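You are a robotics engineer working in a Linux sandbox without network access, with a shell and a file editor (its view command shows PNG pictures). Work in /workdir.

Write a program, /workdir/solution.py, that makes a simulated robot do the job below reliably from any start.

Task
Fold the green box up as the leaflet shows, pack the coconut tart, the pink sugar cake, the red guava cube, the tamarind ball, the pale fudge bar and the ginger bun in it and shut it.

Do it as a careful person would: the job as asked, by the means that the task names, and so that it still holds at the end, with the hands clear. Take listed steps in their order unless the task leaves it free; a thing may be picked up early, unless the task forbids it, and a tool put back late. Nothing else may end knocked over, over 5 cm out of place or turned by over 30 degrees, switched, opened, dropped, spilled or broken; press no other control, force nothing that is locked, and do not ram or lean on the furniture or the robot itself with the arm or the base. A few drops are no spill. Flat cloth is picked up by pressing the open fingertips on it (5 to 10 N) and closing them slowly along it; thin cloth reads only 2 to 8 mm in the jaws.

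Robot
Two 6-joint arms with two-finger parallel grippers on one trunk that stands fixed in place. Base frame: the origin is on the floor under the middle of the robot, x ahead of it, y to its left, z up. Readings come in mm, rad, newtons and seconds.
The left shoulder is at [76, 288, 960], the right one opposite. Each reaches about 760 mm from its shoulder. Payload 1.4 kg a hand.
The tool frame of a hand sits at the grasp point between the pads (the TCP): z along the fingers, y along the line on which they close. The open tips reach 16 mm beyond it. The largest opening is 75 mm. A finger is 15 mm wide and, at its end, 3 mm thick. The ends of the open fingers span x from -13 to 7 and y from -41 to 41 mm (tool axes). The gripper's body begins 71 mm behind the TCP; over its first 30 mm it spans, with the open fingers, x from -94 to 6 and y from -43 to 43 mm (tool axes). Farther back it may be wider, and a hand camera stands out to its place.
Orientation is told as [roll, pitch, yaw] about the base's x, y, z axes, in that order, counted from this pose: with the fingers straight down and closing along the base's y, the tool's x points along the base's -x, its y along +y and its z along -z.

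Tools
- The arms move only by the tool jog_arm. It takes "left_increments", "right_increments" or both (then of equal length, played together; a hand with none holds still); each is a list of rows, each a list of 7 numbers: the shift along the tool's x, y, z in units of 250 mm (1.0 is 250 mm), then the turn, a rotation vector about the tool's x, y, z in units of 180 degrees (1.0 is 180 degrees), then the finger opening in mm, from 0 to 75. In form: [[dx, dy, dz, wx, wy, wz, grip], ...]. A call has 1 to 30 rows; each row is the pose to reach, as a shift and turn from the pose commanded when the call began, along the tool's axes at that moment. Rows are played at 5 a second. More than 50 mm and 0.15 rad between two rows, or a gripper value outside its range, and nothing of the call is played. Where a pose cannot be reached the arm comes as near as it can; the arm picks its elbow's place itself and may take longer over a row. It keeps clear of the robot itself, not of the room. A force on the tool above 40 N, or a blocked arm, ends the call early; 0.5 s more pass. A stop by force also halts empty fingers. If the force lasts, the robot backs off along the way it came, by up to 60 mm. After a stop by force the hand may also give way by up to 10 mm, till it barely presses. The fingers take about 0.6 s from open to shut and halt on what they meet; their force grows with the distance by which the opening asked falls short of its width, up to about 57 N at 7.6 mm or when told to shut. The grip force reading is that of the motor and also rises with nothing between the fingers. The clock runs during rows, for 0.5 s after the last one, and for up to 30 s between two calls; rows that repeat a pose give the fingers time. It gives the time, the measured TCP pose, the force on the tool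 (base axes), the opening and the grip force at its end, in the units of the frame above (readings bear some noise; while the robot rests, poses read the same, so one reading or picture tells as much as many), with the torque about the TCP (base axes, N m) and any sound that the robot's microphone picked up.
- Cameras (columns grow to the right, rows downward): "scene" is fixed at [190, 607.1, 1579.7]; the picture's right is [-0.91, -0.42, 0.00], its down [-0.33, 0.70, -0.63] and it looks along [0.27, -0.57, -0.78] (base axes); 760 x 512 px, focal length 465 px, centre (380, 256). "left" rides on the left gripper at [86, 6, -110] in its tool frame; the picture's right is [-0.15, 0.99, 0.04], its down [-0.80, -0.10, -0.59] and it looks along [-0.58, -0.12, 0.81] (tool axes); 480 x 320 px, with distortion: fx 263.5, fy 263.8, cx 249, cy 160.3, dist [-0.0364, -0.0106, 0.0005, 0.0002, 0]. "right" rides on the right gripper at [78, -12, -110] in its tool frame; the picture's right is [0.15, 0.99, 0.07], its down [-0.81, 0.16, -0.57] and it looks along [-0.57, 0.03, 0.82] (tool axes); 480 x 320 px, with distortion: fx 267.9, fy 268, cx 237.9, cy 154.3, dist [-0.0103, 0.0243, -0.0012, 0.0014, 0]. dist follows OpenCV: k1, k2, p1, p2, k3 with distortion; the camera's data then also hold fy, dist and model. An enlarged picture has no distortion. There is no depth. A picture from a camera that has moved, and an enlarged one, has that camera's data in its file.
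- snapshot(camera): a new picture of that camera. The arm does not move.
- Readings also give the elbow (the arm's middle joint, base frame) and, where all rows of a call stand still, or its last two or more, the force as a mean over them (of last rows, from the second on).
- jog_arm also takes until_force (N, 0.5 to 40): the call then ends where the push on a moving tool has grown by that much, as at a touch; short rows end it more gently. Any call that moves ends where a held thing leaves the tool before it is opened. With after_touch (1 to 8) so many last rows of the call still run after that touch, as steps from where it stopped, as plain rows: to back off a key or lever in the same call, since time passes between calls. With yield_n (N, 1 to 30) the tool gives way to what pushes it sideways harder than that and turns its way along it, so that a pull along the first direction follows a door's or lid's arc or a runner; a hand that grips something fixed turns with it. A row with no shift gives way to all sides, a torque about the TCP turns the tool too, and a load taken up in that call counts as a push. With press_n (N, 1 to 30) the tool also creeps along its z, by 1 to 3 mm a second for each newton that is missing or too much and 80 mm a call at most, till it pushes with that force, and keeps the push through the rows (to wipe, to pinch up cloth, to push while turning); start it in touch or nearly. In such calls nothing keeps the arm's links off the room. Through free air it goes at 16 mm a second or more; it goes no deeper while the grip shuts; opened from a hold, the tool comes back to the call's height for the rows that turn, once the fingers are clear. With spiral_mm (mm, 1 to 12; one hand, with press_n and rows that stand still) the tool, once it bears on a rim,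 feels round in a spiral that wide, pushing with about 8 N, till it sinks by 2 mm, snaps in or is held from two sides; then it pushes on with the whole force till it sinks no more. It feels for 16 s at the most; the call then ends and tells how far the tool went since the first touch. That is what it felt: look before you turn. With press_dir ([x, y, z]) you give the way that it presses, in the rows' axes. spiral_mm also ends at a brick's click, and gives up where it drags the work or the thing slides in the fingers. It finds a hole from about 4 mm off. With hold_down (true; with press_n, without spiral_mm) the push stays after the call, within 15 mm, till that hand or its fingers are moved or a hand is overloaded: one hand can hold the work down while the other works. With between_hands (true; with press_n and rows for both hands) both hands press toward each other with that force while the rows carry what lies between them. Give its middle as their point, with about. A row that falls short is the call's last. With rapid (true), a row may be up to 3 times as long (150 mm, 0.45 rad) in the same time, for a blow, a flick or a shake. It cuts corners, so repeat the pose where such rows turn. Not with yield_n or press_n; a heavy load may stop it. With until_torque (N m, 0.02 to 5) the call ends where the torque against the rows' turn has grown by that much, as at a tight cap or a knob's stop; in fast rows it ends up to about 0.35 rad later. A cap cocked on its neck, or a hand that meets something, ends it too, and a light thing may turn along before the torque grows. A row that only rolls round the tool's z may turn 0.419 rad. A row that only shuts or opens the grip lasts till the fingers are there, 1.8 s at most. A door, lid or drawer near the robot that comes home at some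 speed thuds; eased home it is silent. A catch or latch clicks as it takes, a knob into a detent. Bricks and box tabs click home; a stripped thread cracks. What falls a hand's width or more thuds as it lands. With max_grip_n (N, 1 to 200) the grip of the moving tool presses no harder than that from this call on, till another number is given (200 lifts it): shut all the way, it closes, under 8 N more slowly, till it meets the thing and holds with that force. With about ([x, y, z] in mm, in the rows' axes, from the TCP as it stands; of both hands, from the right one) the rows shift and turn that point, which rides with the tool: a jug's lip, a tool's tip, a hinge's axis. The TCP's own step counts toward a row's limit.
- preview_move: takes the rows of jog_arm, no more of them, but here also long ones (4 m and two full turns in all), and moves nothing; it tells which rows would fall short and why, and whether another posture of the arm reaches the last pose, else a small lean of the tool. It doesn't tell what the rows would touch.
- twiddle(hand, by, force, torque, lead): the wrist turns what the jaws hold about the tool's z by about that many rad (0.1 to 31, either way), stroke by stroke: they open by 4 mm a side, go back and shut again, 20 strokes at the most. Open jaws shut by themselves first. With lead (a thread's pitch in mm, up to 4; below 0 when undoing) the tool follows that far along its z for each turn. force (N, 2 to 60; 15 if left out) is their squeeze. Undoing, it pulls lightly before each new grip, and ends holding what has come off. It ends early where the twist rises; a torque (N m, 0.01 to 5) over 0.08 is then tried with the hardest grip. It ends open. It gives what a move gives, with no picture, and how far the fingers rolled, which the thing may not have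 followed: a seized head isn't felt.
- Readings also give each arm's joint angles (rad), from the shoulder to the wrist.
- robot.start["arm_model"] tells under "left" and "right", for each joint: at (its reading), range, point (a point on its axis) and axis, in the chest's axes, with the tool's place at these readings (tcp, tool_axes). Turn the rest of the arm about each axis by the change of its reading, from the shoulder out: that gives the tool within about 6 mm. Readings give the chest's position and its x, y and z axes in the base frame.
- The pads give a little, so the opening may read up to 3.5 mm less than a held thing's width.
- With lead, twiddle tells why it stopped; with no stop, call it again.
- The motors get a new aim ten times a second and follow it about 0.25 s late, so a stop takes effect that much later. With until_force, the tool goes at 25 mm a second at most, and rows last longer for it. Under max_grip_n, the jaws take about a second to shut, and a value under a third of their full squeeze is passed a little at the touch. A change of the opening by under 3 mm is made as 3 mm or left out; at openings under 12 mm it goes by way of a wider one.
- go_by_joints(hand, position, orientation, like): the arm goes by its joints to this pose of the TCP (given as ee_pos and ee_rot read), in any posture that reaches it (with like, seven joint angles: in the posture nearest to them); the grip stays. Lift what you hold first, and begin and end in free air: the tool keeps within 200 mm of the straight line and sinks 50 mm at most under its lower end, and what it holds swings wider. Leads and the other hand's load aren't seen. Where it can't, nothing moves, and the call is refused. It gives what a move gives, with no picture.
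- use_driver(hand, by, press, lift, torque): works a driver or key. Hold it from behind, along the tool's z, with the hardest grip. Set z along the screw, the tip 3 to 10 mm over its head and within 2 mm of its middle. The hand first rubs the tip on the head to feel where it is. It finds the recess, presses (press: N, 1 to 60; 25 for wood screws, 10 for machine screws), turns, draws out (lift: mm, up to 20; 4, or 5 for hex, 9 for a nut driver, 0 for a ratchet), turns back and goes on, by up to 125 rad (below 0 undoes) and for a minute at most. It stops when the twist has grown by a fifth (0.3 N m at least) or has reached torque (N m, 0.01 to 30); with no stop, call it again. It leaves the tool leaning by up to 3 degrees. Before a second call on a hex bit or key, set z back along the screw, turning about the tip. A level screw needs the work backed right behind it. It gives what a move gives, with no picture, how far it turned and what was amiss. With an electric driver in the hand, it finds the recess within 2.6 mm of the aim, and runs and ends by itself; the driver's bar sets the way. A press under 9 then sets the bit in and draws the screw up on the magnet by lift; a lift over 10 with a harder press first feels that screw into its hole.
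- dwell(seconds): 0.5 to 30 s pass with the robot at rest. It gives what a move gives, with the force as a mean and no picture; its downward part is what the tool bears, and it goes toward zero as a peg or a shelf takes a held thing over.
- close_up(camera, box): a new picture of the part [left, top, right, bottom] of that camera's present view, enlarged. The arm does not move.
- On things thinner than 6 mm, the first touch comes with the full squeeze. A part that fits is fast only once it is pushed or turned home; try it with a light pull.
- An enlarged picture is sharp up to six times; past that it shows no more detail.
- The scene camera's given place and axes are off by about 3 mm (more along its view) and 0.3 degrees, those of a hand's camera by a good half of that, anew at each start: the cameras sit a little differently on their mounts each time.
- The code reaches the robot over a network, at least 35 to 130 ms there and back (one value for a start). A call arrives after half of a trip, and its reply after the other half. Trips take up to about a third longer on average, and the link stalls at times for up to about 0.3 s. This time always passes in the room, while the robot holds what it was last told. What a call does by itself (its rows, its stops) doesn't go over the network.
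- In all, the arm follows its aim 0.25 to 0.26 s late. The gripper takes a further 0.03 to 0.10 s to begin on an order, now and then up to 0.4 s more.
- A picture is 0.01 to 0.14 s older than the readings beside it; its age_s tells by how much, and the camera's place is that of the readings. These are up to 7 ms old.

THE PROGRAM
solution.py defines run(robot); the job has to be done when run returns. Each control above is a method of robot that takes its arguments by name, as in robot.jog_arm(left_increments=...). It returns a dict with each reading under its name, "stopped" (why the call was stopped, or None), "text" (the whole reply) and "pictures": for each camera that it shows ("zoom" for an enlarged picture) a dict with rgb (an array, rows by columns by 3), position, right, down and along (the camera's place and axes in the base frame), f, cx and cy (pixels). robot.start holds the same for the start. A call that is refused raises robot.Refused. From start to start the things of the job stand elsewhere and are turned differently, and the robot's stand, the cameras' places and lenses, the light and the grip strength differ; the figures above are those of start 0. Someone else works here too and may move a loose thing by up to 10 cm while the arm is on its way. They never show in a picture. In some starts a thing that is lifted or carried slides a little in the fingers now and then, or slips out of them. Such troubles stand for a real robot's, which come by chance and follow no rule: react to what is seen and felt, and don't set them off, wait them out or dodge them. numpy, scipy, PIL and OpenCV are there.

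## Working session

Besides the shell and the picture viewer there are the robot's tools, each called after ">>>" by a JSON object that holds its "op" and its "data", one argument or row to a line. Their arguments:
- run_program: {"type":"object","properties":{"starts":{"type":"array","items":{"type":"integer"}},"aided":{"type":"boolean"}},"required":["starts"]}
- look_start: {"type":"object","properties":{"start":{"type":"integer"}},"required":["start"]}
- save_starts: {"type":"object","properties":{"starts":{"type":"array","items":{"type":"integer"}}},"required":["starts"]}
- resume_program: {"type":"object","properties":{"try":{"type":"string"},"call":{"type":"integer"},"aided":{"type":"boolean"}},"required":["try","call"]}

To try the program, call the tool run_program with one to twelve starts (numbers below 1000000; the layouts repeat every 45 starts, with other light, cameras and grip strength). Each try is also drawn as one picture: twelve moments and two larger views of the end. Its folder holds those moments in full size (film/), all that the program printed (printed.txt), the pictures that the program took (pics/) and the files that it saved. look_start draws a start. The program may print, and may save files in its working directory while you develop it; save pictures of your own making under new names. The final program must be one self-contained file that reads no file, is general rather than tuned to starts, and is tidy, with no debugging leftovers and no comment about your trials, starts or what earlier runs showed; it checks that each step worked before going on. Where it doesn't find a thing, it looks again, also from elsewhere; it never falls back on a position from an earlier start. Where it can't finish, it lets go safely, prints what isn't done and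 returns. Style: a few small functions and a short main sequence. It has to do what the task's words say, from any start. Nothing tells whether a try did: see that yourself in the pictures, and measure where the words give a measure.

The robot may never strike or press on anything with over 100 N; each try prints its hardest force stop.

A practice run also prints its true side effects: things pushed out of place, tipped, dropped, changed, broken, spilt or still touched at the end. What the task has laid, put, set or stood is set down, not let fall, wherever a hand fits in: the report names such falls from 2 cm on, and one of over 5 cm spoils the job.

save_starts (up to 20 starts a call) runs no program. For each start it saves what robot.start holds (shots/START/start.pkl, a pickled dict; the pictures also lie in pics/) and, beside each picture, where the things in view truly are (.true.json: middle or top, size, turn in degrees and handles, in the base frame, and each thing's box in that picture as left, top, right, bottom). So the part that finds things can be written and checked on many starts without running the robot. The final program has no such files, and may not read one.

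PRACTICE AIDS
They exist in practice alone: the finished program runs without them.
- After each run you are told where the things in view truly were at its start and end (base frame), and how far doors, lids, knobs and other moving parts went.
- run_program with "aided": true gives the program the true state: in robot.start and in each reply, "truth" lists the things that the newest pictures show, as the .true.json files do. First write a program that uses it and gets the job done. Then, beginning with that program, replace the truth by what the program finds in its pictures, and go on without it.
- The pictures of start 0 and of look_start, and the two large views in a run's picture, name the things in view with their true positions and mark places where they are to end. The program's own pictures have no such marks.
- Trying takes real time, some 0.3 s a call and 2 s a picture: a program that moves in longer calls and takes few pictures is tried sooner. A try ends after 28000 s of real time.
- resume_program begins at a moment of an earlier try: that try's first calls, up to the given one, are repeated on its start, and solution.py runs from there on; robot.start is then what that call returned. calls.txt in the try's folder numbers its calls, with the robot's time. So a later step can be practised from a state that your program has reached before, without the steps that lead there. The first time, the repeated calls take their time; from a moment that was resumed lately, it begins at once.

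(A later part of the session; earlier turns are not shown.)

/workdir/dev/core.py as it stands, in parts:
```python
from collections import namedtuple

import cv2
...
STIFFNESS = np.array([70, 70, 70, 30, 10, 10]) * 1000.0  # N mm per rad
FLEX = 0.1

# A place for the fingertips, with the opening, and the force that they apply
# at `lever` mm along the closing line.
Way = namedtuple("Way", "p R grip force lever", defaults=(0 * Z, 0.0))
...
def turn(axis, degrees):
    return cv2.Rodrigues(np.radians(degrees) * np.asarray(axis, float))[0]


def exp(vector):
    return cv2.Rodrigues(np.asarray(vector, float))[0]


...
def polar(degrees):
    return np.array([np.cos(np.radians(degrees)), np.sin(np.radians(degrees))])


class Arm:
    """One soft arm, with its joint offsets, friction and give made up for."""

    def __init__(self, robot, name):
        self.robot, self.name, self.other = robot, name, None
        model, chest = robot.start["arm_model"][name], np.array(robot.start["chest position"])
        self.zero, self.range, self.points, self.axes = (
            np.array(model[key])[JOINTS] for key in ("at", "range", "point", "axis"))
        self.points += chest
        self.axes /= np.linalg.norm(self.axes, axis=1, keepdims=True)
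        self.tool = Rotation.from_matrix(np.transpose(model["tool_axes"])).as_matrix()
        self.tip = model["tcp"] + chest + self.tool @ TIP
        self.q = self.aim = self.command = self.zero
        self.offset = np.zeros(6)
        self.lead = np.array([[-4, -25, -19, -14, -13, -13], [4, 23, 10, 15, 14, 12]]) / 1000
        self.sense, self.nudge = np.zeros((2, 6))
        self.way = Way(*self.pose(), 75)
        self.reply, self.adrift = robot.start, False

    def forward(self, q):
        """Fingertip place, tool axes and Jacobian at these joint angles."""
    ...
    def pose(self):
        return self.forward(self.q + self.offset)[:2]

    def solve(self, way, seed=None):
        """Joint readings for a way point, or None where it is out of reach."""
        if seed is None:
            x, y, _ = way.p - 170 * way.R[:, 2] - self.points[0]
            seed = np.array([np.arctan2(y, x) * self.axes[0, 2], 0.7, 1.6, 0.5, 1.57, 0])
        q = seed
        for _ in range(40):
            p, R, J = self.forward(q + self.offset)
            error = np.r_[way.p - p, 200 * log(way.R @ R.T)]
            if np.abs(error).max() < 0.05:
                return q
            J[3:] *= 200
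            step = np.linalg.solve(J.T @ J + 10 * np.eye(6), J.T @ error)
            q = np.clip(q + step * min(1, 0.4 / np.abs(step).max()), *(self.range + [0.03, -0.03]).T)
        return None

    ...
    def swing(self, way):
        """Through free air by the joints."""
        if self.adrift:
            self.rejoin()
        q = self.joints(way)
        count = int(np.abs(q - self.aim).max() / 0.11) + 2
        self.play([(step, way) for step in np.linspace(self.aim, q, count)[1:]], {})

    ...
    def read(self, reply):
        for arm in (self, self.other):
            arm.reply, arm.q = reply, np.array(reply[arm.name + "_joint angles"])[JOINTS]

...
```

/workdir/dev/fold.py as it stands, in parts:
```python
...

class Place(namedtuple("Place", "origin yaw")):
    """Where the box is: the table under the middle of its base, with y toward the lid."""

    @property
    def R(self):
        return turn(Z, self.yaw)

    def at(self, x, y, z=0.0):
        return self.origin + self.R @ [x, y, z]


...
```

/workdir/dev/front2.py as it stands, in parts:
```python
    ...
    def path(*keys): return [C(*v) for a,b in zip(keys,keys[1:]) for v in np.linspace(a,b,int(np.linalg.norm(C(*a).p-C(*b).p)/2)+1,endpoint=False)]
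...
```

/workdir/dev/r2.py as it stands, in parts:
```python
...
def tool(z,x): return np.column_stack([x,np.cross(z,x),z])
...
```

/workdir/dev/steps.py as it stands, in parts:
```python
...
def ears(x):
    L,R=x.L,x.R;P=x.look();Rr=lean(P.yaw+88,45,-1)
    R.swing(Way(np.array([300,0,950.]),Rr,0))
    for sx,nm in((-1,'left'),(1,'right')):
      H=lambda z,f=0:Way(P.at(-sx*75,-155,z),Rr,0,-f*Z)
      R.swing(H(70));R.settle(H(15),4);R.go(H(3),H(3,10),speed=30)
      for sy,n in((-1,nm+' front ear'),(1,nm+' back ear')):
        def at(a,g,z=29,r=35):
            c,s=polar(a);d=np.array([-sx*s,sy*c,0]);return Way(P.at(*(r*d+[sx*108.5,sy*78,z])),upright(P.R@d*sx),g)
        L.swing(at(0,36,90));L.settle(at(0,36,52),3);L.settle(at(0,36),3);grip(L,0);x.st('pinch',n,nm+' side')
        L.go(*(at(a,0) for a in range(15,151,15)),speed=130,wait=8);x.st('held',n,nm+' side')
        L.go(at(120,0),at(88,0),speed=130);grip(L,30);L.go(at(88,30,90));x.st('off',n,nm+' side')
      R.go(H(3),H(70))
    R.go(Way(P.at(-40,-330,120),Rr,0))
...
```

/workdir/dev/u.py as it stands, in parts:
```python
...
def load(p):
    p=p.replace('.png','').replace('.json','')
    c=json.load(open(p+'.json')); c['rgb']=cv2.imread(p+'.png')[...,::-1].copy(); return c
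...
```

```bash
cd /workdir && mkdir -p src && cat > src/b_see.py <<'EOF'


# ---------------------------------------------------------------- seeing the box

class Place(namedtuple("Place", "origin yaw")):
    """Where the box is: the table under the middle of its base, with y toward the lid."""

    @property
    def R(self):
        return turn(Z, self.yaw)

    def at(self, x, y, z=0.0):
        return self.origin + self.R @ [x, y, z]

    def moved(self, x, y, yaw=0.0):
        return Place(np.array([x, y, self.origin[2]]), yaw)

    def toward(self, goal, share):
        return Place(*(a + share * (b - a) for a, b in zip(self, goal)))


Panel = namedtuple("Panel", "parent hinge out outline")


def blank():
    """The panels of the flat box, each with the crease by which it hangs on its parent."""
    def mirrored(*half):
        return np.array(half + tuple((-x, y) for x, y in half[::-1]))
    panels = {
        "base": Panel(None, 81.5 * Y, -Y, mirrored((106.5, -81.5), (106.5, 81.5))),
        "front": Panel("base", -81.5 * Y, -Y, mirrored((106.5, -124), (106.5, -81.5))),
        "top": Panel("front", -124 * Y, -Y, mirrored((102.6, -131.3), (103, -124))),
        "inner": Panel("top", -131.3 * Y, -Y, mirrored(
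            (40.7, -171.8), (42.5, -174.7), (73.5, -174.7), (75.3, -171.8), (100, -171.8), (102.6, -131.3))),
        "back": Panel(None, 81.5 * Y, Y, mirrored((106.2, 81.5), (106.2, 125))),
        "lid": Panel("back", 125 * Y, Y, mirrored((102, 125), (102, 277.5))),
        "flap": Panel("lid", 277.5 * Y, Y, mirrored((97, 277.5), (85.2, 312.3)))}
    for side in NEAR, FAR:
        for name, parent, hinge, out, *outline in (
                ("side", "base", 106.5, side * X, (106.5, -78.5), (149, -78.5), (149, 78.5), (106.5, 78.5)),
                ("front ear", ("side", side), 78.5, -Y,
                 (109.3, -78.5), (109.3, -133.3), (137.2, -133.3), (147.2, -113.5), (147.2, -78.5)),
                ("back ear", ("side", side), 78.5, Y,
                 (109.3, 78.5), (147.2, 78.5), (147.2, 109.5), (137.2, 129.2), (109.3, 129.2)),
                ("wing", "lid", 102, side * X,
                 (102, 131.8), (113, 136), (124, 148.5), (136.6, 169.7), (136.6, 257.7), (102, 271.3))):
            panels[name, side] = Panel(parent, hinge * out, out, np.array(outline[::side]) * [side, 1])
    return panels


PANELS = blank()
INDEX = {name: i for i, name in enumerate(PANELS)}
CHART = np.full((1200, 1200), -1, np.int16)
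for _name, _panel in PANELS.items():
    cv2.fillPoly(CHART, [np.int32(np.round(2 * _panel.outline + 400))], INDEX[_name])


def panel_at(points):
    column, row = np.clip(2 * points[..., :2] + 400.5, 0, 1199).astype(int).T
    return CHART[row, column].T


def rim_points():
    """Points around all panels, once for each face: panel, face, place, outward direction, whether cut."""
    found = []
    for i, panel in enumerate(PANELS.values()):
        corners = np.pad(panel.outline, ((0, 0), (0, 1)))
        for a, b in zip(corners, np.roll(corners, -1, 0)):
            count = int(np.linalg.norm(b - a) / 7)
            found += [(i, face, a + (b - a) * (k + 0.5) / count, np.cross(unit(b - a), Z))
                      for k in range(count) for face in (-1, 1)]
    owner, face, points, out = map(np.array, zip(*found))
    return owner, face, points, out, panel_at(points + 1.4 * out) < 0


OWNER, FACE, RIM, OUTWARD, CUT = rim_points()


def frames(state):
    """Axes and origins that take each panel from the flat blank to the room."""
    placed = {None: (turn(Z, state[3]), state[:3] + CARD / 2 * Z)}
    for (name, panel), angle in zip(PANELS.items(), state[4:]):
        R, origin = placed[panel.parent]
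        folded = R @ turn([panel.out[1], -panel.out[0], 0], angle)
        placed[name] = folded, origin + (R - folded) @ panel.hinge
    return map(np.array, zip(*(placed[name] for name in PANELS)))


class View:
    """A picture without distortion or colour cast, and the place of its camera."""

    def __init__(self, picture):
        self.K = np.array([[picture["f"], 0, picture["cx"] - 0.5],
                           [0, picture.get("fy") or picture["f"], picture["cy"] - 0.5], [0, 0, 1]])
        self.p, self.R = camera_place(picture)
        rgb = cv2.undistort(np.float32(picture["rgb"]) + 3, self.K, picture.get("dist"))
        self.clear = cv2.erode(np.uint8(rgb[..., 0] > 2), np.ones((5, 5)), borderValue=0)
        rgb = cv2.GaussianBlur(np.maximum(rgb, 1), (0, 0), 0.8)
        pale = rgb[rgb.max(2) < 1.4 * rgb.min(2)]
        self.rgb = rgb / np.median(pale[pale[:, 1] > 0.6 * np.percentile(pale[:, 1], 90)], axis=0)
        red, green, blue = np.moveaxis(self.rgb, 2, 0)
        self.greenness = green - (red + blue) / 2
        self.green = np.uint8(green > 1.16 * np.maximum(red, blue))

    def project(self, points, shake=np.zeros(6)):
        seen = (points - self.p - shake[:3]) @ exp(shake[3:] / 200) @ self.R @ self.K.T
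        return seen[..., :2] / np.maximum(seen[..., 2:], 1)

    def on_level(self, pixels, height):
        rays = np.insert(pixels, 2, 1, axis=-1) @ np.linalg.inv(self.K).T @ self.R.T
        return self.p + rays * (height - self.p[2]) / np.minimum(rays[..., 2:], -1e-3)


def sample(image, pixels, order=0):
    return map_coordinates(image, [pixels[..., 1], pixels[..., 0]], order=order)


def borders(view, state):
    """Where the green should end in this view: panels, points on them, and the way out of the green."""
    axes, origins = frames(state)
    R, eyes = axes[OWNER], np.einsum("pji,pj->pi", axes, view.p - origins)[:, None]

    def depth(points):
        rays = unit(points - view.p) @ axes
        far = -eyes[..., 2] / (rays[..., 2] + 1e-9)
        hit = (far > 0) & (panel_at(eyes + far[..., None] * rays) == np.arange(len(axes))[:, None])
        return np.where(hit, far, np.inf).min(0)

    points, out, normal = rotated(R, RIM) + origins[OWNER], rotated(R, OUTWARD), R[:, :, 2] * FACE[:, None]
    distance, eye = np.linalg.norm(view.p - points, axis=1), unit(view.p - points)
    pixel = distance / view.K[0, 0]
    aside = unit(np.cross(np.cross(out, normal), eye))
    aside *= np.sign(dot(aside, normal))[:, None]
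    points = points + CARD / 2 * np.where(CUT[:, None], normal, aside)
    beyond, across = (np.isfinite(depth(points + way * (2.5 + 2 * pixel[:, None]) * aside)) for way in (1, -1))
    flutes_show = CARD * dot(out, eye) > np.maximum(pixel, 1)
    usable = np.where(CUT, np.where(flutes_show, beyond, (beyond != across) & (dot(normal, eye) > 0)),
                      across & ~beyond)
    pixels = view.project(points)
    usable &= (depth(points) > distance - 6) & (sample(view.clear, pixels) > 0)
    leaving = unit(((aside * np.where(beyond, -1, 1)[:, None]) @ view.R)[:, :2])
    local = np.einsum("nji,nj->ni", R, points - origins[OWNER])
    return OWNER[usable], local[usable], pixels[usable], leaving[usable]


def edges(view, pixels, leaving, reach):
    """How far along each line the green ends, and whether it does."""
    steps = np.arange(-reach - 4, reach + 4.1, 0.25)
    lines = pixels[:, None] + steps[:, None] * leaving[:, None]
    level = sample(view.greenness, lines, 1)
    drop = -4 * gaussian_filter1d(level, 2, axis=1, order=1)[:, 12:-12]
    fair = (sample(view.green, lines[:, :-24]) & sample(view.clear, lines[:, 24:])) > 0
    fair &= (drop > 0.1 * level[:, :-24]) & (drop >= np.roll(drop, 1, 1)) & (drop >= np.roll(drop, -1, 1))
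    merit = fair * drop * np.maximum(0, 1 - (steps[12:-12] / (reach + 0.9)) ** 2)
    return steps[12:-12][merit.argmax(1)], merit.max(1, initial=0) > 0.004


Fit = namedtuple("Fit", "state shake weight support")


def fit(view, state, spread, unrest=1.0, reach=22):
    """Fit the box, and the camera's place a little, to the edges in a view."""
    spread = np.r_[spread, [unrest] * 6]
    free, start = np.flatnonzero(spread), np.r_[state, np.zeros(6)]
    values = start.copy()
    for reach in np.r_[np.geomspace(reach, 3, 9), 3, 3]:
        moved = copy.copy(view)
        moved.p, moved.R = view.p + values[-6:-3], exp(values[-3:] / 200) @ view.R
        owner, local, pixels, leaving = borders(moved, values[:-6])
        miss, found = edges(view, pixels, leaving, reach)

        def shift(values):
            axes, origins = frames(values[:-6])
            return dot(view.project(rotated(axes[owner], local) + origins[owner], values[-6:]) - pixels, leaving)

        slopes = np.transpose([shift(values + 0.01 * step) / 0.01 for step in np.eye(len(values))[free]])
        step, noise = np.zeros(len(free)), reach / 4
        for _ in range(4):
            trusted = slopes.T * found / (noise ** 2 + (miss - slopes @ step) ** 2) / 4
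            weight = trusted @ slopes + np.diag(spread[free] ** -2.0)
            step = np.linalg.solve(weight, trusted @ miss + (start - values)[free] / spread[free] ** 2)
        values[free] += step
    agree = found & (np.abs(miss) < 1.6)
    return Fit(values[:-6], values[-6:], weight[-6:, -6:], agree.sum() / (len(agree) + 10))


def search(view, state, turns):
    """Slide the box's shape over the whole table, and fit it where it covers the most green."""
    corner, cell = np.array([0, -500]), 4
    grid = np.moveaxis(np.mgrid[:230, :330], 0, -1) * cell + corner
    pixels = view.project(np.insert(np.float64(grid), 2, state[2], axis=2))
    chart = np.float32((2.0 * sample(view.green, pixels) - 1) * sample(view.clear, pixels))
    tries = []
    for yaw in state[3] + turns:
        shape = np.zeros((170, 170), np.float32)
        for R, origin, panel in zip(*frames(np.r_[state[:3], yaw, state[4:]]), PANELS.values()):
            shadow = view.on_level(view.project(panel.outline @ R[:, :2].T + origin), state[2])
            cv2.fillPoly(shape, [np.int32((shadow - state[:3])[:, 1::-1] / cell + 85.5)], 1)
        scores = cv2.filter2D(chart, -1, 2 * shape - cv2.dilate(shape, np.ones((11, 11))))
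        best = np.unravel_index(scores.argmax(), scores.shape)
        tries.append((scores.max(), *grid[best], state[2], yaw))
    return np.r_[max(tries)[1:], state[4:]]
EOF
python3 - <<'EOF'
s=open('/workdir/dev/core.py').read()
s=s.replace("from collections import namedtuple\n","import copy\nfrom collections import namedtuple\n")
s=s.replace("FLEX = 0.1\n","FLEX = 0.1\nCARD = 3.0\nNEAR, FAR = -1, 1\n")
s=s.replace('''class Arm:''','''def unit(vectors):
    return vectors / (np.linalg.norm(vectors, axis=-1, keepdims=True) + 1e-12)


def dot(a, b):
    return (a * b).sum(-1)


def rotated(axes, vectors):
    return np.einsum("nij,nj->ni", axes, vectors)


def camera_place(picture):
    axes = np.transpose([picture[key] for key in ("right", "down", "along")])
    return np.array(picture["position"], float), Rotation.from_matrix(axes).as_matrix()


# ---------------------------------------------------------------- the arms

class Arm:''')
open('/workdir/src/a_arm.py','w').write(s)
EOF
cat > dev/build.sh <<'EOF'
cat /workdir/src/[a-z]_*.py > /workdir/dev/main.py
EOF
sh dev/build.sh
cat > dev/t1.py <<'EOF'
from main import *
import pickle,json,time
np.set_printoptions(linewidth=200,suppress=True,precision=1)
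for i in range(20):
    st=pickle.load(open(f'/workdir/shots/{i}/start.pkl','rb'));t0=time.time()
    b={t['name']:t for t in json.load(open(f'/workdir/shots/{i}/pics/000_scene.true.json'))['things']}['green box']
    v=View(st['pictures']['scene']);s=search(v,np.r_[400,150,740,np.zeros(16)],np.arange(-180,180,4));t1=time.time()
    f=fit(v,s,np.r_[30,30,20,10,np.zeros(15)],0.001,10)
    print(i,s[:4],f.state[:4]-np.r_[b['centre'],b['yaw']]+[0,0,1.5,0],round(f.support,2),round(t1-t0,2),round(time.time()-t1,2))
EOF
cd dev && python3 t1.py
```

```text
0 [432. 100. 740.  20.] [ 3.1  2.3 -2.7  0. ] 0.88 0.49 0.07
1 [460. 220. 740.  12.] [1.6 4.2 6.8 0.5] 0.89 0.49 0.08
2 [452.  40. 740.  20.] [-2.2 -0.4 -1.   0.1] 0.92 0.49 0.07
3 [384. 148. 740.   4.] [ 1.   3.  -0.1  0.3] 0.9 0.48 0.07
4 [384. 116. 740.  32.] [2.  2.2 2.4 0.3] 0.82 0.46 0.07
5 [480. 184. 740.  28.] [-4.2  1.   0.5  0.2] 0.93 0.49 0.08
6 [416. 256. 740.   8.] [-8.4 -0.4  3.6 -0.2] 0.91 0.49 0.08
7 [312. 164. 740. -28.] [-0.8  5.6  1.8  0. ] 0.88 0.49 0.07
8 [436. 140. 740. -12.] [4.8 1.9 1.3 0.4] 0.94 0.5 0.07
9 [392. 100. 740.  12.] [-0.1 -0.6 -1.8 -0. ] 0.94 0.5 0.07
10 [440.  48. 740.  36.] [ 0.3  1.4 -1.2  0.3] 0.95 0.5 0.07
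11 [480. -24. 740. -20.] [-0.8  6.4 -1.   0.1] 0.95 0.48 0.08
12 [468.  60. 740.  28.] [-2.7 -4.1 -6.2  0.4] 0.95 0.48 0.07
13 [428. 204. 740.  40.] [ 2.6 -4.7  2.5  0.6] 0.85 0.46 0.07
14 [460. 308. 740. -12.] [-1.1  7.1 -1.4 -0.3] 0.91 0.46 0.07
15 [368. 204. 740.  12.] [-1.8  6.4 -0.9  0. ] 0.92 0.46 0.07
16 [ 404.  200.  740. -164.] [ 1.4 -0.3 -3.4  0. ] 0.64 0.45 0.07
17 [492. 268. 740.  -4.] [-0.7  2.9  3.8  0.3] 0.95 0.48 0.07
18 [536. 208. 740.  40.] [-1.5  2.6  1.2 -0.5] 0.92 0.49 0.07
19 [460. 196. 740.   0.] [-2.5  2.9 -1.6  0.1] 0.93 0.45 0.07
```

```bash
cd /workdir && python3 - <<'EOF'
p='/workdir/src/a_arm.py';s=open(p).read()
s=s.replace('''        self.q = self.aim = self.command = self.zero
''','''        eye, axes = camera_place((robot.start["pictures"].get(name) or robot.snapshot(camera=name)["pictures"][name]))
        self.eye, self.eye_axes = self.tool.T @ (eye - self.tip), self.tool.T @ axes
        self.q = self.aim = self.command = self.zero
''')
open(p,'w').write(s)
EOF
cat > src/c_cal.py <<'EOF'


def hand_view(arm):
    """A picture from the hand's camera, with the hand itself masked."""
    view = View(arm.robot.snapshot(camera=arm.name)["pictures"][arm.name])
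    p, R = arm.pose()
    view.p, view.R = p + R @ arm.eye, R @ arm.eye_axes
    for side in -1, 1:
        finger = (FINGER + arm.width / 2 * Y) * [1, side, 1]
        cv2.fillConvexPoly(view.clear, cv2.convexHull(np.int32(view.project(p + finger @ R.T))), 0)
    view.clear[int(0.81 * len(view.clear)):] = 0
    return view


FINGER = np.array([(8, -3, 3), (8, 6, 3), (-8, -3, 3), (10, -3, -71), (10, 28, -62), (-91, 30, -60), (-91, -4, -60)])


def upright(camera):
    """Tool axes with the fingers straight down and the hand's camera on this side."""
    return np.column_stack([camera, np.cross(camera, Z), -Z])


def heading(degrees):
    return np.r_[polar(degrees), 0]


def gaze(arm, target, eye, camera, grip=75):
    """The way point that shows the target above the fingertips, seen from `eye`."""
    level = upright(camera)
    now, wanted = level @ unit([-0.36, 0, 0.93]), unit(target - eye)
    R = exp(unit(np.cross(now, wanted)) * np.arccos(now @ wanted)) @ level
    return Way(eye - R @ arm.eye, R, grip)


def rest(arm, swivel=0.0):
    """Draw the arm back above its base, turned away from the other one by `swivel` rad."""
    q = [swivel * np.sign(arm.points[0, 1] * arm.axes[0, 2]), 0, 1.75, 1.25, 1.57, 0]
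    arm.swing(Way(*arm.forward(q + arm.offset)[:2], arm.way.grip))


def viewpoints(arm, place, low, high):
    """Hand poses of all sorts, within the given corners, that show the flat box."""
    dice = np.random.default_rng(0)
    for _ in range(3000):
        eye = dice.uniform(low, high) + place.origin * Z
        target = place.at(*dice.uniform([-80, -120], [80, 220]))
        way = gaze(arm, target, eye, heading(dice.uniform(0, 360)))
        sight = target - eye
        if (way.p[2] > place.origin[2] + 80 and 270 < way.p[0] < 500 and way.R[2, 2] < -0.6
                and 180 < np.linalg.norm(sight) < -1.7 * sight[2] and (way.p - 180 * way.R[:, 2])[0] > 210
                and arm.solve(way, margin=0.15) is not None):
            yield way
EOF
python3 - <<'EOF'
p='/workdir/src/a_arm.py';s=open(p).read()
s=s.replace('def solve(self, way, seed=None):','def solve(self, way, seed=None, margin=0.03):').replace("*(self.range + [0.03, -0.03]).T)","*(self.range + [margin, -margin]).T)")
open(p,'w').write(s)
EOF
sh dev/build.sh
cat > solution.py <<'EOF'
import sys,pickle,itertools
sys.path.insert(0,'/workdir/dev')
from main import *
def run(robot):
    L,R=Arm(robot,'left'),Arm(robot,'right');L.other,R.other=R,L
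    v=View(robot.start['pictures']['scene']);s=search(v,np.r_[400,150,740,np.zeros(16)],np.arange(-180,180,4))
    s=fit(v,s,np.r_[30,30,20,10,np.zeros(15)],0.001,10).state;P=Place(s[:3],s[3]);log=[]
    rest(R,.3)
    for a,lo,hi in((L,[220,0,170],[520,480,330]),(R,[220,-350,170],[520,220,330])):
        for w in itertools.islice(viewpoints(a,P,lo,hi),18):
            try: a.swing(w)
            except Trouble as e: print(e);continue
            v=hand_view(a);log.append((a.name,a.q,a.sense,a.command,a.aim,v))
        rest(a,1.2)
    b=[t for t in robot.start['truth'] if t['name']=='green box'][0]
    for *_,v in log: v.rgb=np.uint8(np.clip(v.rgb*170,0,255))
    pickle.dump((dict(robot.start),s,b,log),open('log.pkl','wb'))
EOF
```

```text
(no output)
```

>>> {"op": "run_program", "data": {
  "starts": [0,2,11,14],
  "aided": true
}}

```text
start 0: the program ran to its end; ended at 186 s after 82 calls; force stops 0; side effects: none; picture: runs/100_start0/film.png
truly, at the start (base frame, mm): green box middle [428.0, 93.0, 738.0], turned 19.0 degrees; coconut tart middle [664.0, -187.0, 751.0], turned -24.0 degrees; green box inside top [427.0, 95.0, 739.0], turned 19.0 degrees; pink sugar cake middle [620.0, -255.0, 752.0], turned -53.0 degrees; red guava cube middle [514.0, -202.0, 752.0], turned 165.0 degrees; tamarind ball middle [566.0, -325.0, 753.0], turned 88.0 degrees; pale fudge bar middle [590.0, -146.0, 750.0], turned -166.0 degrees; ginger bun middle [499.0, -278.0, 752.0], turned 173.0 degrees; green box left side middle [307.0, 51.0, 738.0], turned to 0.0 degrees (shut 90.0, open 0.0); green box left back ear middle [273.0, 149.0, 738.0], turned to 0.0 degrees (shut 90.0, open 0.0); green box left front ear middle [341.0, -48.0, 738.0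], turned to 0.0 degrees (shut 90.0, open 0.0); green box back wall middle [394.0, 191.0, 738.0], turned to -0.0 degrees (shut 90.0, open 0.0); green box front wall middle [462.0, -4.0, 738.0], turned to -0.0 degrees (shut 90.0, open 0.0); green box wall top middle [470.0, -28.0, 738.0], turned to -0.0 degrees (shut 90.0, open 0.0); green box left lid wing middle [249.0, 248.0, 738.0], turned to 0.0 degrees (shut 90.0, open 0.0); green box inner wall middle [478.0, -51.0, 738.0], turned to 0.0 degrees (shut 90.0, open 0.0)
truly, at the end (base frame, mm): green box middle [428.0, 93.0, 738.0], turned 19.0 degrees; coconut tart middle [664.0, -187.0, 751.0], turned -24.0 degrees; green box inside top [427.0, 95.0, 739.0], turned 19.0 degrees; pink sugar cake middle [620.0, -255.0, 752.0], turned -53.0 degrees; red guava cube middle [514.0, -202.0, 752.0], turned 165.0 degrees; tamarind ball middle [566.0, -325.0, 753.0], turned 88.0 degrees; pale fudge bar middle [590.0, -146.0, 750.0], turned -166.0 degrees; ginger bun middle [499.0, -278.0, 752.0], turned 173.0 degrees; green box lid flap middle [331.0, 372.0, 738.0], turned to 0.0 degrees (shut 90.0, open 0.0); green box left lid wing middle [249.0, 248.0, 738.0], turned to 0.0 degrees (shut 90.0, open 0.0); green box lid middle [362.0, 284.0, 738.0], turned to 0.0 degrees (shut 90.0, open 0.0)
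truly, parts that move: green box left side turns from 90 (shut) to 0 (open) degrees: 0 at the start, 0 to 0 on the way, 0 at the end; green box left back ear turns from 90 (shut) to 0 (open) degrees: 0 at the start, 0 to 0 on the way, 0 at the end; green box left front ear turns from 90 (shut) to 0 (open) degrees: 0 at the start, 0 to 0 on the way, 0 at the end; green box back wall turns from 90 (shut) to 0 (open) degrees: -0 at the start, -0 to -0 on the way, -0 at the end; green box front wall turns from 90 (shut) to 0 (open) degrees: -0 at the start, -0 to -0 on the way, -0 at the end; green box wall top turns from 90 (shut) to 0 (open) degrees: -0 at the start, -0 to -0 on the way, -0 at the end; green box left lid wing turns from 90 (shut) to 0 (open) degrees: 0 at the start, 0 to 0 on the way, 0 at the end; green box inner wall turns from 90 (shut) to 0 (open) degrees: 0 at the start, 0 to 0 on the way, 0 at the end

start 2: the program ran to its end; ended at 176 s after 81 calls; force stops 0; side effects: none; picture: runs/100_start2/film.png
truly, at the start (base frame, mm): green box middle [454.0, 43.0, 740.0], turned 21.0 degrees; coconut tart middle [495.0, -316.0, 753.0], turned 88.0 degrees; green box inside top [453.0, 44.0, 742.0], turned 21.0 degrees; pink sugar cake middle [440.0, -214.0, 755.0], turned 171.0 degrees; red guava cube middle [369.0, -251.0, 755.0], turned -102.0 degrees; tamarind ball middle [427.0, -287.0, 757.0], turned 91.0 degrees; pale fudge bar middle [538.0, -268.0, 752.0], turned 150.0 degrees; ginger bun middle [393.0, -175.0, 755.0], turned 69.0 degrees; green box left side middle [334.0, -4.0, 740.0], turned to 0.0 degrees (shut 90.0, open 0.0); green box left back ear middle [298.0, 92.0, 740.0], turned to 0.0 degrees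 (shut 90.0, open 0.0); baking tray middle [446.0, -262.0, 743.0], turned -112.0 degrees; green box left front ear middle [373.0, -102.0, 740.0], turned to 0.0 degrees (shut 90.0, open 0.0); green box left lid wing middle [270.0, 190.0, 740.0], turned to 0.0 degrees (shut 90.0, open 0.0); green box back wall middle [417.0, 139.0, 740.0], turned to -0.0 degrees (shut 90.0, open 0.0); green box front wall middle [491.0, -53.0, 740.0], turned to -0.0 degrees (shut 90.0, open 0.0); green box lid middle [381.0, 230.0, 740.0], turned to 0.0 degrees (shut 90.0, open 0.0)
truly, at the end (base frame, mm): green box middle [454.0, 43.0, 740.0], turned 21.0 degrees; coconut tart middle [495.0, -316.0, 753.0], turned 88.0 degrees; green box inside top [453.0, 44.0, 742.0], turned 21.0 degrees; pink sugar cake middle [440.0, -214.0, 755.0], turned 171.0 degrees; red guava cube middle [369.0, -251.0, 755.0], turned -102.0 degrees; tamarind ball middle [427.0, -287.0, 757.0], turned 91.0 degrees; pale fudge bar middle [538.0, -268.0, 752.0], turned 150.0 degrees; ginger bun middle [393.0, -175.0, 755.0], turned 69.0 degrees; green box lid flap middle [347.0, 318.0, 740.0], turned to 0.0 degrees (shut 90.0, open 0.0); green box left lid wing middle [270.0, 190.0, 740.0], turned to 0.0 degrees (shut 90.0, open 0.0); green box lid middle [381.0, 230.0, 740.0], turned to 0.0 degrees (shut 90.0, open 0.0)
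truly, parts that move: green box left side turns from 90 (shut) to 0 (open) degrees: 0 at the start, 0 to 0 on the way, 0 at the end; green box left back ear turns from 90 (shut) to 0 (open) degrees: 0 at the start, 0 to 0 on the way, 0 at the end; green box left front ear turns from 90 (shut) to 0 (open) degrees: 0 at the start, 0 to 0 on the way, 0 at the end; green box left lid wing turns from 90 (shut) to 0 (open) degrees: 0 at the start, 0 to 0 on the way, 0 at the end; green box back wall turns from 90 (shut) to 0 (open) degrees: -0 at the start, -0 to -0 on the way, -0 at the end; green box front wall turns from 90 (shut) to 0 (open) degrees: -0 at the start, -0 to -0 on the way, -0 at the end; green box lid turns from 90 (shut) to 0 (open) degrees: 0 at the start, 0 to 0 on the way, 0 at the end; green box right lid wing turns from 90 (shut) to 0 (open) degrees: 0 at the start, 0 to 0 on the way, 0 at the end

start 11: the program ran to its end; ended at 149 s after 77 calls; force stops 0; side effects: none; picture: runs/100_start11/film.png
truly, at the start (base frame, mm): green box middle [483.0, -34.0, 736.0], turned -19.0 degrees; coconut tart middle [554.0, -305.0, 749.0], turned -26.0 degrees; green box inside top [483.0, -32.0, 737.0], turned -19.0 degrees; pink sugar cake middle [610.0, -450.0, 751.0], turned 139.0 degrees; red guava cube middle [544.0, -375.0, 751.0], turned -14.0 degrees; tamarind ball middle [463.0, -406.0, 752.0], turned -29.0 degrees; pale fudge bar middle [465.0, -318.0, 750.0], turned -95.0 degrees; ginger bun middle [520.0, -487.0, 749.0], turned 160.0 degrees; green box left side middle [361.0, 8.0, 736.0], turned to 0.0 degrees (shut 90.0, open 0.0); green box left front ear middle [327.0, -92.0, 736.0], turned to 0.0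 degrees (shut 90.0, open 0.0); green box left back ear middle [395.0, 105.0, 736.0], turned to 0.0 degrees (shut 90.0, open 0.0); green box front wall middle [449.0, -131.0, 736.0], turned to -0.0 degrees (shut 90.0, open 0.0); green box wall top middle [441.0, -155.0, 736.0], turned to -0.0 degrees (shut 90.0, open 0.0); green box inner wall middle [433.0, -178.0, 736.0], turned to 0.0 degrees (shut 90.0, open 0.0); green box back wall middle [516.0, 64.0, 736.0], turned to -0.0 degrees (shut 90.0, open 0.0); green box left lid wing middle [437.0, 198.0, 736.0], turned to 0.0 degrees (shut 90.0, open 0.0)
truly, at the end (base frame, mm): green box middle [483.0, -34.0, 736.0], turned -19.0 degrees; coconut tart middle [554.0, -305.0, 749.0], turned -26.0 degrees; green box inside top [483.0, -32.0, 737.0], turned -19.0 degrees; pink sugar cake middle [610.0, -450.0, 751.0], turned 139.0 degrees; red guava cube middle [544.0, -375.0, 751.0], turned -14.0 degrees; tamarind ball middle [463.0, -406.0, 752.0], turned -29.0 degrees; pale fudge bar middle [465.0, -318.0, 750.0], turned -95.0 degrees; ginger bun middle [520.0, -487.0, 749.0], turned 160.0 degrees
truly, parts that move: green box left side turns from 90 (shut) to 0 (open) degrees: 0 at the start, 0 to 0 on the way, 0 at the end; green box left front ear turns from 90 (shut) to 0 (open) degrees: 0 at the start, 0 to 0 on the way, 0 at the end; green box left back ear turns from 90 (shut) to 0 (open) degrees: 0 at the start, 0 to 0 on the way, 0 at the end; green box front wall turns from 90 (shut) to 0 (open) degrees: -0 at the start, -0 to -0 on the way, -0 at the end; green box wall top turns from 90 (shut) to 0 (open) degrees: -0 at the start, -0 to -0 on the way, -0 at the end; green box inner wall turns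 from 90 (shut) to 0 (open) degrees: 0 at the start, 0 to 0 on the way, 0 at the end; green box back wall turns from 90 (shut) to 0 (open) degrees: -0 at the start, -0 to -0 on the way, -0 at the end; green box left lid wing turns from 90 (shut) to 0 (open) degrees: 0 at the start, 0 to 0 on the way, 0 at the end

start 14: the program ran to its end; ended at 161 s after 79 calls; force stops 0; side effects: none; picture: runs/100_start14/film.png
truly, at the start (base frame, mm): green box middle [464.0, 297.0, 737.0], turned -10.0 degrees; coconut tart middle [483.0, -5.0, 750.0], turned -5.0 degrees; green box inside top [464.0, 299.0, 738.0], turned -10.0 degrees; pink sugar cake middle [421.0, -9.0, 751.0], turned -67.0 degrees; red guava cube middle [515.0, -72.0, 753.0], turned 156.0 degrees; tamarind ball middle [467.0, -114.0, 755.0], turned -103.0 degrees; pale fudge bar middle [563.0, -117.0, 750.0], turned 143.0 degrees; ginger bun middle [507.0, -195.0, 752.0], turned 134.0 degrees; green box left front ear middle [319.0, 217.0, 737.0], turned to 0.0 degrees (shut 90.0, open 0.0); green box wall top middle [441.0, 171.0, 737.0], turned to -0.0 degrees (shut 90.0, open 0.0); green box inner wall middle [436.0, 147.0, 737.0], turned to 0.0 degrees (shut 90.0, open 0.0); green box front wall middle [445.0, 196.0, 737.0], turned to -0.0 degrees (shut 90.0, open 0.0); green box left side middle [338.0, 321.0, 737.0], turned to 0.0 degrees (shut 90.0, open 0.0); green box right front ear middle [571.0, 171.0, 737.0], turned to 0.0 degrees (shut 90.0, open 0.0); green box left back ear middle [356.0, 421.0, 737.0], turned to 0.0 degrees (shut 90.0, open 0.0); green box back wall middle [482.0, 399.0, 737.0], turned to -0.0 degrees (shut 90.0, open 0.0)
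truly, at the end (base frame, mm): green box middle [464.0, 297.0, 737.0], turned -10.0 degrees; coconut tart middle [483.0, -5.0, 750.0], turned -5.0 degrees; green box inside top [464.0, 299.0, 738.0], turned -10.0 degrees; pink sugar cake middle [421.0, -9.0, 751.0], turned -67.0 degrees; red guava cube middle [515.0, -72.0, 753.0], turned 156.0 degrees; tamarind ball middle [467.0, -114.0, 755.0], turned -103.0 degrees; pale fudge bar middle [563.0, -117.0, 750.0], turned 143.0 degrees; ginger bun middle [507.0, -195.0, 752.0], turned 134.0 degrees; green box left lid wing middle [384.0, 520.0, 737.0], turned to 0.0 degrees (shut 90.0, open 0.0); green box left back ear middle [356.0, 421.0, 737.0], turned to 0.0 degrees (shut 90.0, open 0.0); green box left side middle [338.0, 321.0, 737.0], turned to 0.0 degrees (shut 90.0, open 0.0); green box lid middle [500.0, 495.0, 737.0], turned to 0.0 degrees (shut 90.0, open 0.0); green box back wall middle [482.0, 399.0, 737.0], turned to -0.0 degrees (shut 90.0, open 0.0); green box lid flap middle [517.0, 588.0, 737.0], turned to 0.0 degrees (shut 90.0, open 0.0); green box left front ear middle [319.0, 217.0, 737.0], turned to 0.0 degrees (shut 90.0, open 0.0)
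truly, parts that move: green box left front ear turns from 90 (shut) to 0 (open) degrees: 0 at the start, 0 to 0 on the way, 0 at the end; green box wall top turns from 90 (shut) to 0 (open) degrees: -0 at the start, -0 to -0 on the way, -0 at the end; green box inner wall turns from 90 (shut) to 0 (open) degrees: 0 at the start, 0 to 0 on the way, 0 at the end; green box front wall turns from 90 (shut) to 0 (open) degrees: -0 at the start, -0 to -0 on the way, -0 at the end; green box left side turns from 90 (shut) to 0 (open) degrees: 0 at the start, 0 to 0 on the way, 0 at the end; green box right front ear turns from 90 (shut) to 0 (open) degrees: 0 at the start, 0 to 0 on the way, 0 at the end; green box left back ear turns from 90 (shut) to 0 (open) degrees: 0 at the start, 0 to 0 on the way, 0 at the end; green box back wall turns from 90 (shut) to 0 (open) degrees: -0 at the start, -0 to -0 on the way, -0 at the end
```

```bash
ls -la /workdir/runs/10*/log.pkl
```

```text
-rw-r--r-- 1 agent agent 51892439 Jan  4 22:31 /workdir/runs/100_start0/log.pkl
-rw-r--r-- 1 agent agent 51892449 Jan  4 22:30 /workdir/runs/100_start11/log.pkl
-rw-r--r-- 1 agent agent 51892449 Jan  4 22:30 /workdir/runs/100_start14/log.pkl
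-rw-r--r-- 1 agent agent 51892359 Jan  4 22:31 /workdir/runs/100_start2/log.pkl
```

```bash
cd /workdir/dev && cat > t2.py <<'EOF'
from main import *
import pickle,time,sys
np.set_printoptions(linewidth=220,suppress=True,precision=1)
PRI=dict(off=[60]*6,mount=[2.5]*3+[.6]*3,lag=[2.5]*6,sag=[.01,25,25,60,60,.01],world=[4,4,4,1.2])
LAG=np.array([4,3,2,2,3,1.])
def cam(a,x,q,sense):
    J=a.forward(q)[2];p,R,_=a.forward(q);load=(J[:3]+np.cross(J[3:].T,R@[-42,0,-120]).T)[2]/1000
    p,R,_=a.forward(q+(x[:6]+(x[12:18]-LAG)*sense-x[18:24]*(load-LOAD0))/1000)
    return p+R@(a.eye+x[6:9]),R@exp(x[9:12]/200)@a.eye_axes,p
LOAD0=0
def resid(a,x,o,O):
    q,sense,p,R,W,_=o;pc,Rc,_=cam(a,x,q,sense);T=exp(Z*x[27]/200)
    return np.r_[O+x[24:27]+T@(p-O)-pc,200*log(T@R@Rc.T)]
def solve(a,obs,O,keys,x0=None):
    pri=np.concatenate([np.array(PRI[k])*(k in keys) for k in PRI]);fr=np.flatnonzero(pri)
    def full(y): x=np.zeros(28);x[fr]=y*pri[fr];return x
    r=least_squares(lambda y:np.concatenate([y]+[np.arcsinh(o[4]@resid(a,full(y),o,O)/2)*2 for o in obs]),np.zeros(len(fr)) if x0 is None else x0[fr]/pri[fr],max_nfev=8)
    return full(r.x)
if __name__=='__main__':
  out={}
  for n in(0,2,11,14):
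    st,s,b,lg=pickle.load(open(f'/workdir/runs/100_start{n}/log.pkl','rb'))
    class Rb: start=st
    for h in('left','right'):
        a=Arm(Rb,h);obs=[];x=np.zeros(28);sup=[]
        for _,q,sense,cmd,aim,v in[l for l in lg if l[0]==h]:
            v.p,v.R,_=cam(a,x,q,sense)
            f=fit(v,s,0*s,30,70 if len(obs)<2 else 30);sup.append(f.support)
            if f.support>.6:
                C=np.linalg.inv(f.weight)+np.diag([.7]*3+[.5]*3)**2
                obs.append((q,sense,v.p+f.shake[:3],exp(f.shake[3:]/200)@v.R,np.linalg.cholesky(np.linalg.inv(C)).T,np.sqrt(np.diag(C))[:3].max()))
                if len(obs)<6: x=solve(a,obs,s[:3],['off'],x)
        print(n,h,np.round(sup,2).tolist(),np.array([o[5] for o in obs]))
        a.robot=a.reply=None;out[n,h]=a,obs,s,b
  pickle.dump(out,open('t2.pkl','wb'))
EOF
python3 t2.py
cat > t3.py <<'EOF'
from t2 import *
for (n,h),(a,obs,s,b) in pickle.load(open('t2.pkl','rb')).items():
    print(n,h)
    for keys in(['off','mount','world'],['off','mount','world','sag'],['off','mount','world','sag','lag']):
        x=solve(a,obs,s[:3],keys);e=[]
        for o in obs:
            r=resid(a,x,o,s[:3]);pc,_,tip=cam(a,x,*o[:2]);e.append(r[:3]+np.cross(r[3:]/200,tip-pc))
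        print('  rms',np.sqrt(np.mean(np.square(e),0)),'box',s[:3]+x[24:27]-b['centre']+[0,0,1.5],x[:6].round(),x[6:12],*(x[12:18].round(),)*('lag' in keys),x[19:23].round())
EOF
python3 t3.py
```

```text
0 left [0.86, 0.81, 0.79, 0.85, 0.87, 0.0, 0.86, 0.78, 0.25, 0.77, 0.88, 0.76, 0.87, 0.83, 0.85, 0.82, 0.85, 0.76] [ 6.5 11.2  7.8  2.6  4.2  4.   7.2  6.5  2.5  2.7  1.7  5.4  3.8  4.1  2.8  3.6]
0 right [0.68, 0.85, 0.74, 0.8, 0.89, 0.85, 0.79, 0.73, 0.84, 0.8, 0.87, 0.79, 0.88, 0.87, 0.8, 0.68, 0.59, 0.77] [5.8 8.8 3.2 6.7 3.3 2.8 2.7 8.  9.1 5.4 2.6 3.2 2.  8.1 7.  4.2 6.1]
2 left [0.89, 0.81, 0.84, 0.46, 0.89, 0.82, 0.84, 0.79, 0.85, 0.84, 0.83, 0.86, 0.8, 0.86, 0.81, 0.79, 0.73, 0.85] [ 4.7 12.6  7.9  3.6  2.5  4.   6.   2.1  3.9  3.1  1.6  6.   4.   2.4  2.8  2.8  4.9]
2 right [0.81, 0.74, 0.76, 0.85, 0.8, 0.79, 0.79, 0.72, 0.76, 0.85, 0.82, 0.84, 0.8, 0.73, 0.76, 0.67, 0.88, 0.71] [2.8 2.4 7.4 3.6 4.5 3.5 2.9 9.7 6.4 8.8 2.9 6.8 4.5 2.9 7.6 5.4 2.3 2.4]
11 left [0.54, 0.85, 0.72, 0.9, 0.8, 0.85, 0.82, 0.8, 0.68, 0.74, 0.69, 0.82, 0.75, 0.82, 0.8, 0.79, 0.68, 0.83] [5.5 1.7 2.4 6.9 1.9 4.7 2.3 3.9 2.3 5.  2.1 5.6 2.6 4.1 3.  3.5 4.7]
11 right [0.89, 0.78, 0.77, 0.79, 0.79, 0.66, 0.87, 0.76, 0.9, 0.76, 0.86, 0.77, 0.8, 0.86, 0.82, 0.8, 0.81, 0.79] [3.  2.3 1.7 5.3 2.9 7.  2.5 6.  3.1 4.2 2.8 3.9 4.6 4.1 2.1 5.  2.  3.6]
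14 left [0.87, 0.0, 0.81, 0.8, 0.87, 0.0, 0.8, 0.87, 0.0, 0.85, 0.74, 0.85, 0.76, 0.0, 0.29, 0.0, 0.0, 0.79] [ 3.   9.   1.4  4.3  4.4 10.2  3.8  5.9  3.5  3.   4.3]
14 right [0.79, 0.78, 0.86, 0.85, 0.76, 0.78, 0.83, 0.88, 0.86, 0.83, 0.85, 0.84, 0.84, 0.84, 0.85, 0.64, 0.84, 0.78] [3.4 5.1 2.4 5.7 2.5 7.5 1.9 4.5 2.5 1.6 5.5 2.1 4.3 3.1 1.7 6.  4.4 2.7]
0 left
  rms [2.  1.7 2.7] box [ 1.3 -0.4 -1.9] [ -8.   7.   6. -15.  -7.  19.] [-3.6 -1.6  2.   0.1  0.2  0. ] [0. 0. 0. 0.]
  rms [2.  1.6 2.6] box [ 0.8 -0.2 -3.7] [ -8.  -3.  13. -22.  -6.  20.] [-3.9 -1.4  2.3 -0.1  0.2  0. ] [ 22.   8. 100. -16.]
  rms [2.1 1.8 2.5] box [ 0.7  0.2 -2.6] [ -9.  -9.  14. -16.  -6.  19.] [-4.  -1.4  3.  -0.   0.1  0. ] [ 2.  1.  2. -1.  1. -4.] [30. -4. 55. -5.]
0 right
  rms [3.6 1.6 2. ] box [16.   6.2 -6.1] [  3.  30. -13. -73.  -7.  30.] [-0.9 -0.7 -1.   0.5 -0.4  0. ] [0. 0. 0. 0.]
  rms [3.5 1.6 1.7] box [14.   4.8 -2.3] [  4. -11.  -2. -72.  -7.  31.] [-1.4 -1.1 -1.2  0.3 -0.4  0.1] [60. -4. 60.  5.]
  rms [3.4 1.5 1.6] box [14.3  4.5 -1.7] [  3.  -7.  -1. -67.  -8.  29.] [-1.3 -0.8 -0.4  0.5 -0.4  0. ] [ 0.  3.  3.  1. -2. -3.] [ 46. -12.  41.  -0.]
2 left
  rms [1.7 1.  1.6] box [-11.6   2.3   0.1] [-7.  3.  9. 40. 19. 48.] [-2.2 -1.3 -0.3 -0.2  0.5  0. ] [0. 0. 0. 0.]
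  rms [1.5 1.1 1.5] box [-12.    2.5   0.8] [ -7. -11.   9.  42.  20.  48.] [-2.6 -1.1  0.3 -0.2  0.4  0. ] [ 25.   6.  96. -37.]
  rms [1.4 1.1 1.4] box [-12.    2.6   1. ] [ -8. -13.   7.  45.  20.  47.] [-2.9 -1.7  0.9 -0.4  0.4  0. ] [2. 1. 2. 0. 2. 1.] [30.  8. 88. -7.]
2 right
  rms [4.7 2.1 2.5] box [-14.5  -6.9  -0.5] [ -15.   46.  -47.  134.   21. -103.] [ 1.1  0.6  4.2  0.5  0.6 -0.1] [0. 0. 0. 0.]
  rms [5.  2.  2.4] box [-16.3  -7.8   1.4] [ -13.   24.  -41.  134.   22. -102.] [ 0.8  0.3  3.7  0.4  0.5 -0.1] [29. 10.  4. -2.]
  rms [5.1 1.8 2.4] box [-16.7  -8.4   0.8] [ -13.   26.  -38.  131.   22. -101.] [ 1.3  0.1  3.6  0.6  0.4 -0.1] [2. 1. 2. 3. 0. 0.] [26.  8. 11. -5.]
11 left
  rms [1.4 1.4 1.5] box [-8.6  5.2 -0. ] [ -7.   1.  24.  12.  12. -30.] [-2.4 -3.9 -3.9  0.2  0.1  0.2] [0. 0. 0. 0.]
  rms [1.2 1.3 1.3] box [-8.2  5.3 -1.8] [ -7.  -4.  15.  12.  12. -30.] [-1.9 -3.4 -2.   0.2  0.   0.1] [ 16.  20. 112.  83.]
  rms [1.  1.2 1. ] box [-7.8  5.2 -0.3] [ -6.  -7.   8.  22.  14. -30.] [-2.1 -2.9 -0.9  0.4 -0.1  0.1] [-0.  0.  1. -3. -2. -8.] [17. 25. 84. 77.]
11 right
  rms [1.6 1.2 1.1] box [-7.7  1.8 -0.3] [ -7.   7.  10.  13. -14.  36.] [-1.7  1.5 -1.7  0.6  0.2 -0. ] [0. 0. 0. 0.]
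  rms [1.6 1.2 1.2] box [-7.   2.1 -0.9] [ -7.  11.   9.  12. -15.  35.] [-1.7  1.5 -1.2  0.6  0.2 -0. ] [-5. -7. 40. -4.]
  rms [1.2 1.  0.9] box [-6.   2.  -0.4] [ -7.   5.   5.  15. -14.  33.] [-1.6  0.6  0.3  0.1  0.2 -0. ] [-1. -0.  0. -1. -1. -9.] [ 2. -2. 45.  6.]
14 left
  rms [1.  1.1 1.3] box [-2.7  1.   0.9] [-9. -3. -5. 21. -4. 43.] [-2.  -2.7  4.1 -0.  -0.1  0.1] [0. 0. 0. 0.]
  rms [0.9 1.  1. ] box [-2.9  1.2  1.9] [ -9. -12.  -7.  20.  -5.  42.] [-2.2 -2.7  3.2  0.  -0.   0.1] [  26.    7.   32. -118.]
  rms [0.8 0.8 0.9] box [-3.1  1.   0.6] [-9. -5. -3. 15. -4. 42.] [-2.3 -2.4  2.4  0.2 -0.3  0.1] [1. 1. 0. 2. 3. 3.] [ 20.   3.  40. -92.]
14 right
  rms [1.6 1.1 1.2] box [-4.5  1.5 -3.3] [  1.  22. -11.  31.  16. -61.] [ 2.4 -1.8  1.7  1.  -0.2  0. ] [0. 0. 0. 0.]
  rms [1.6 1.1 1.2] box [-5.7  0.2 -1.8] [  2.   4.  -8.  37.  17. -60.] [ 2.3 -1.8  1.7  0.9 -0.2  0. ] [ 18.  16. -60.  23.]
  rms [1.5 0.9 1.1] box [-5.8 -0.3 -1.8] [  1.  -1.  -3.  32.  18. -62.] [ 2.1 -1.8  1.6  0.7 -0.2  0. ] [2. 1. 2. 3. 2. 4.] [ 26.  11. -14.  10.]
```

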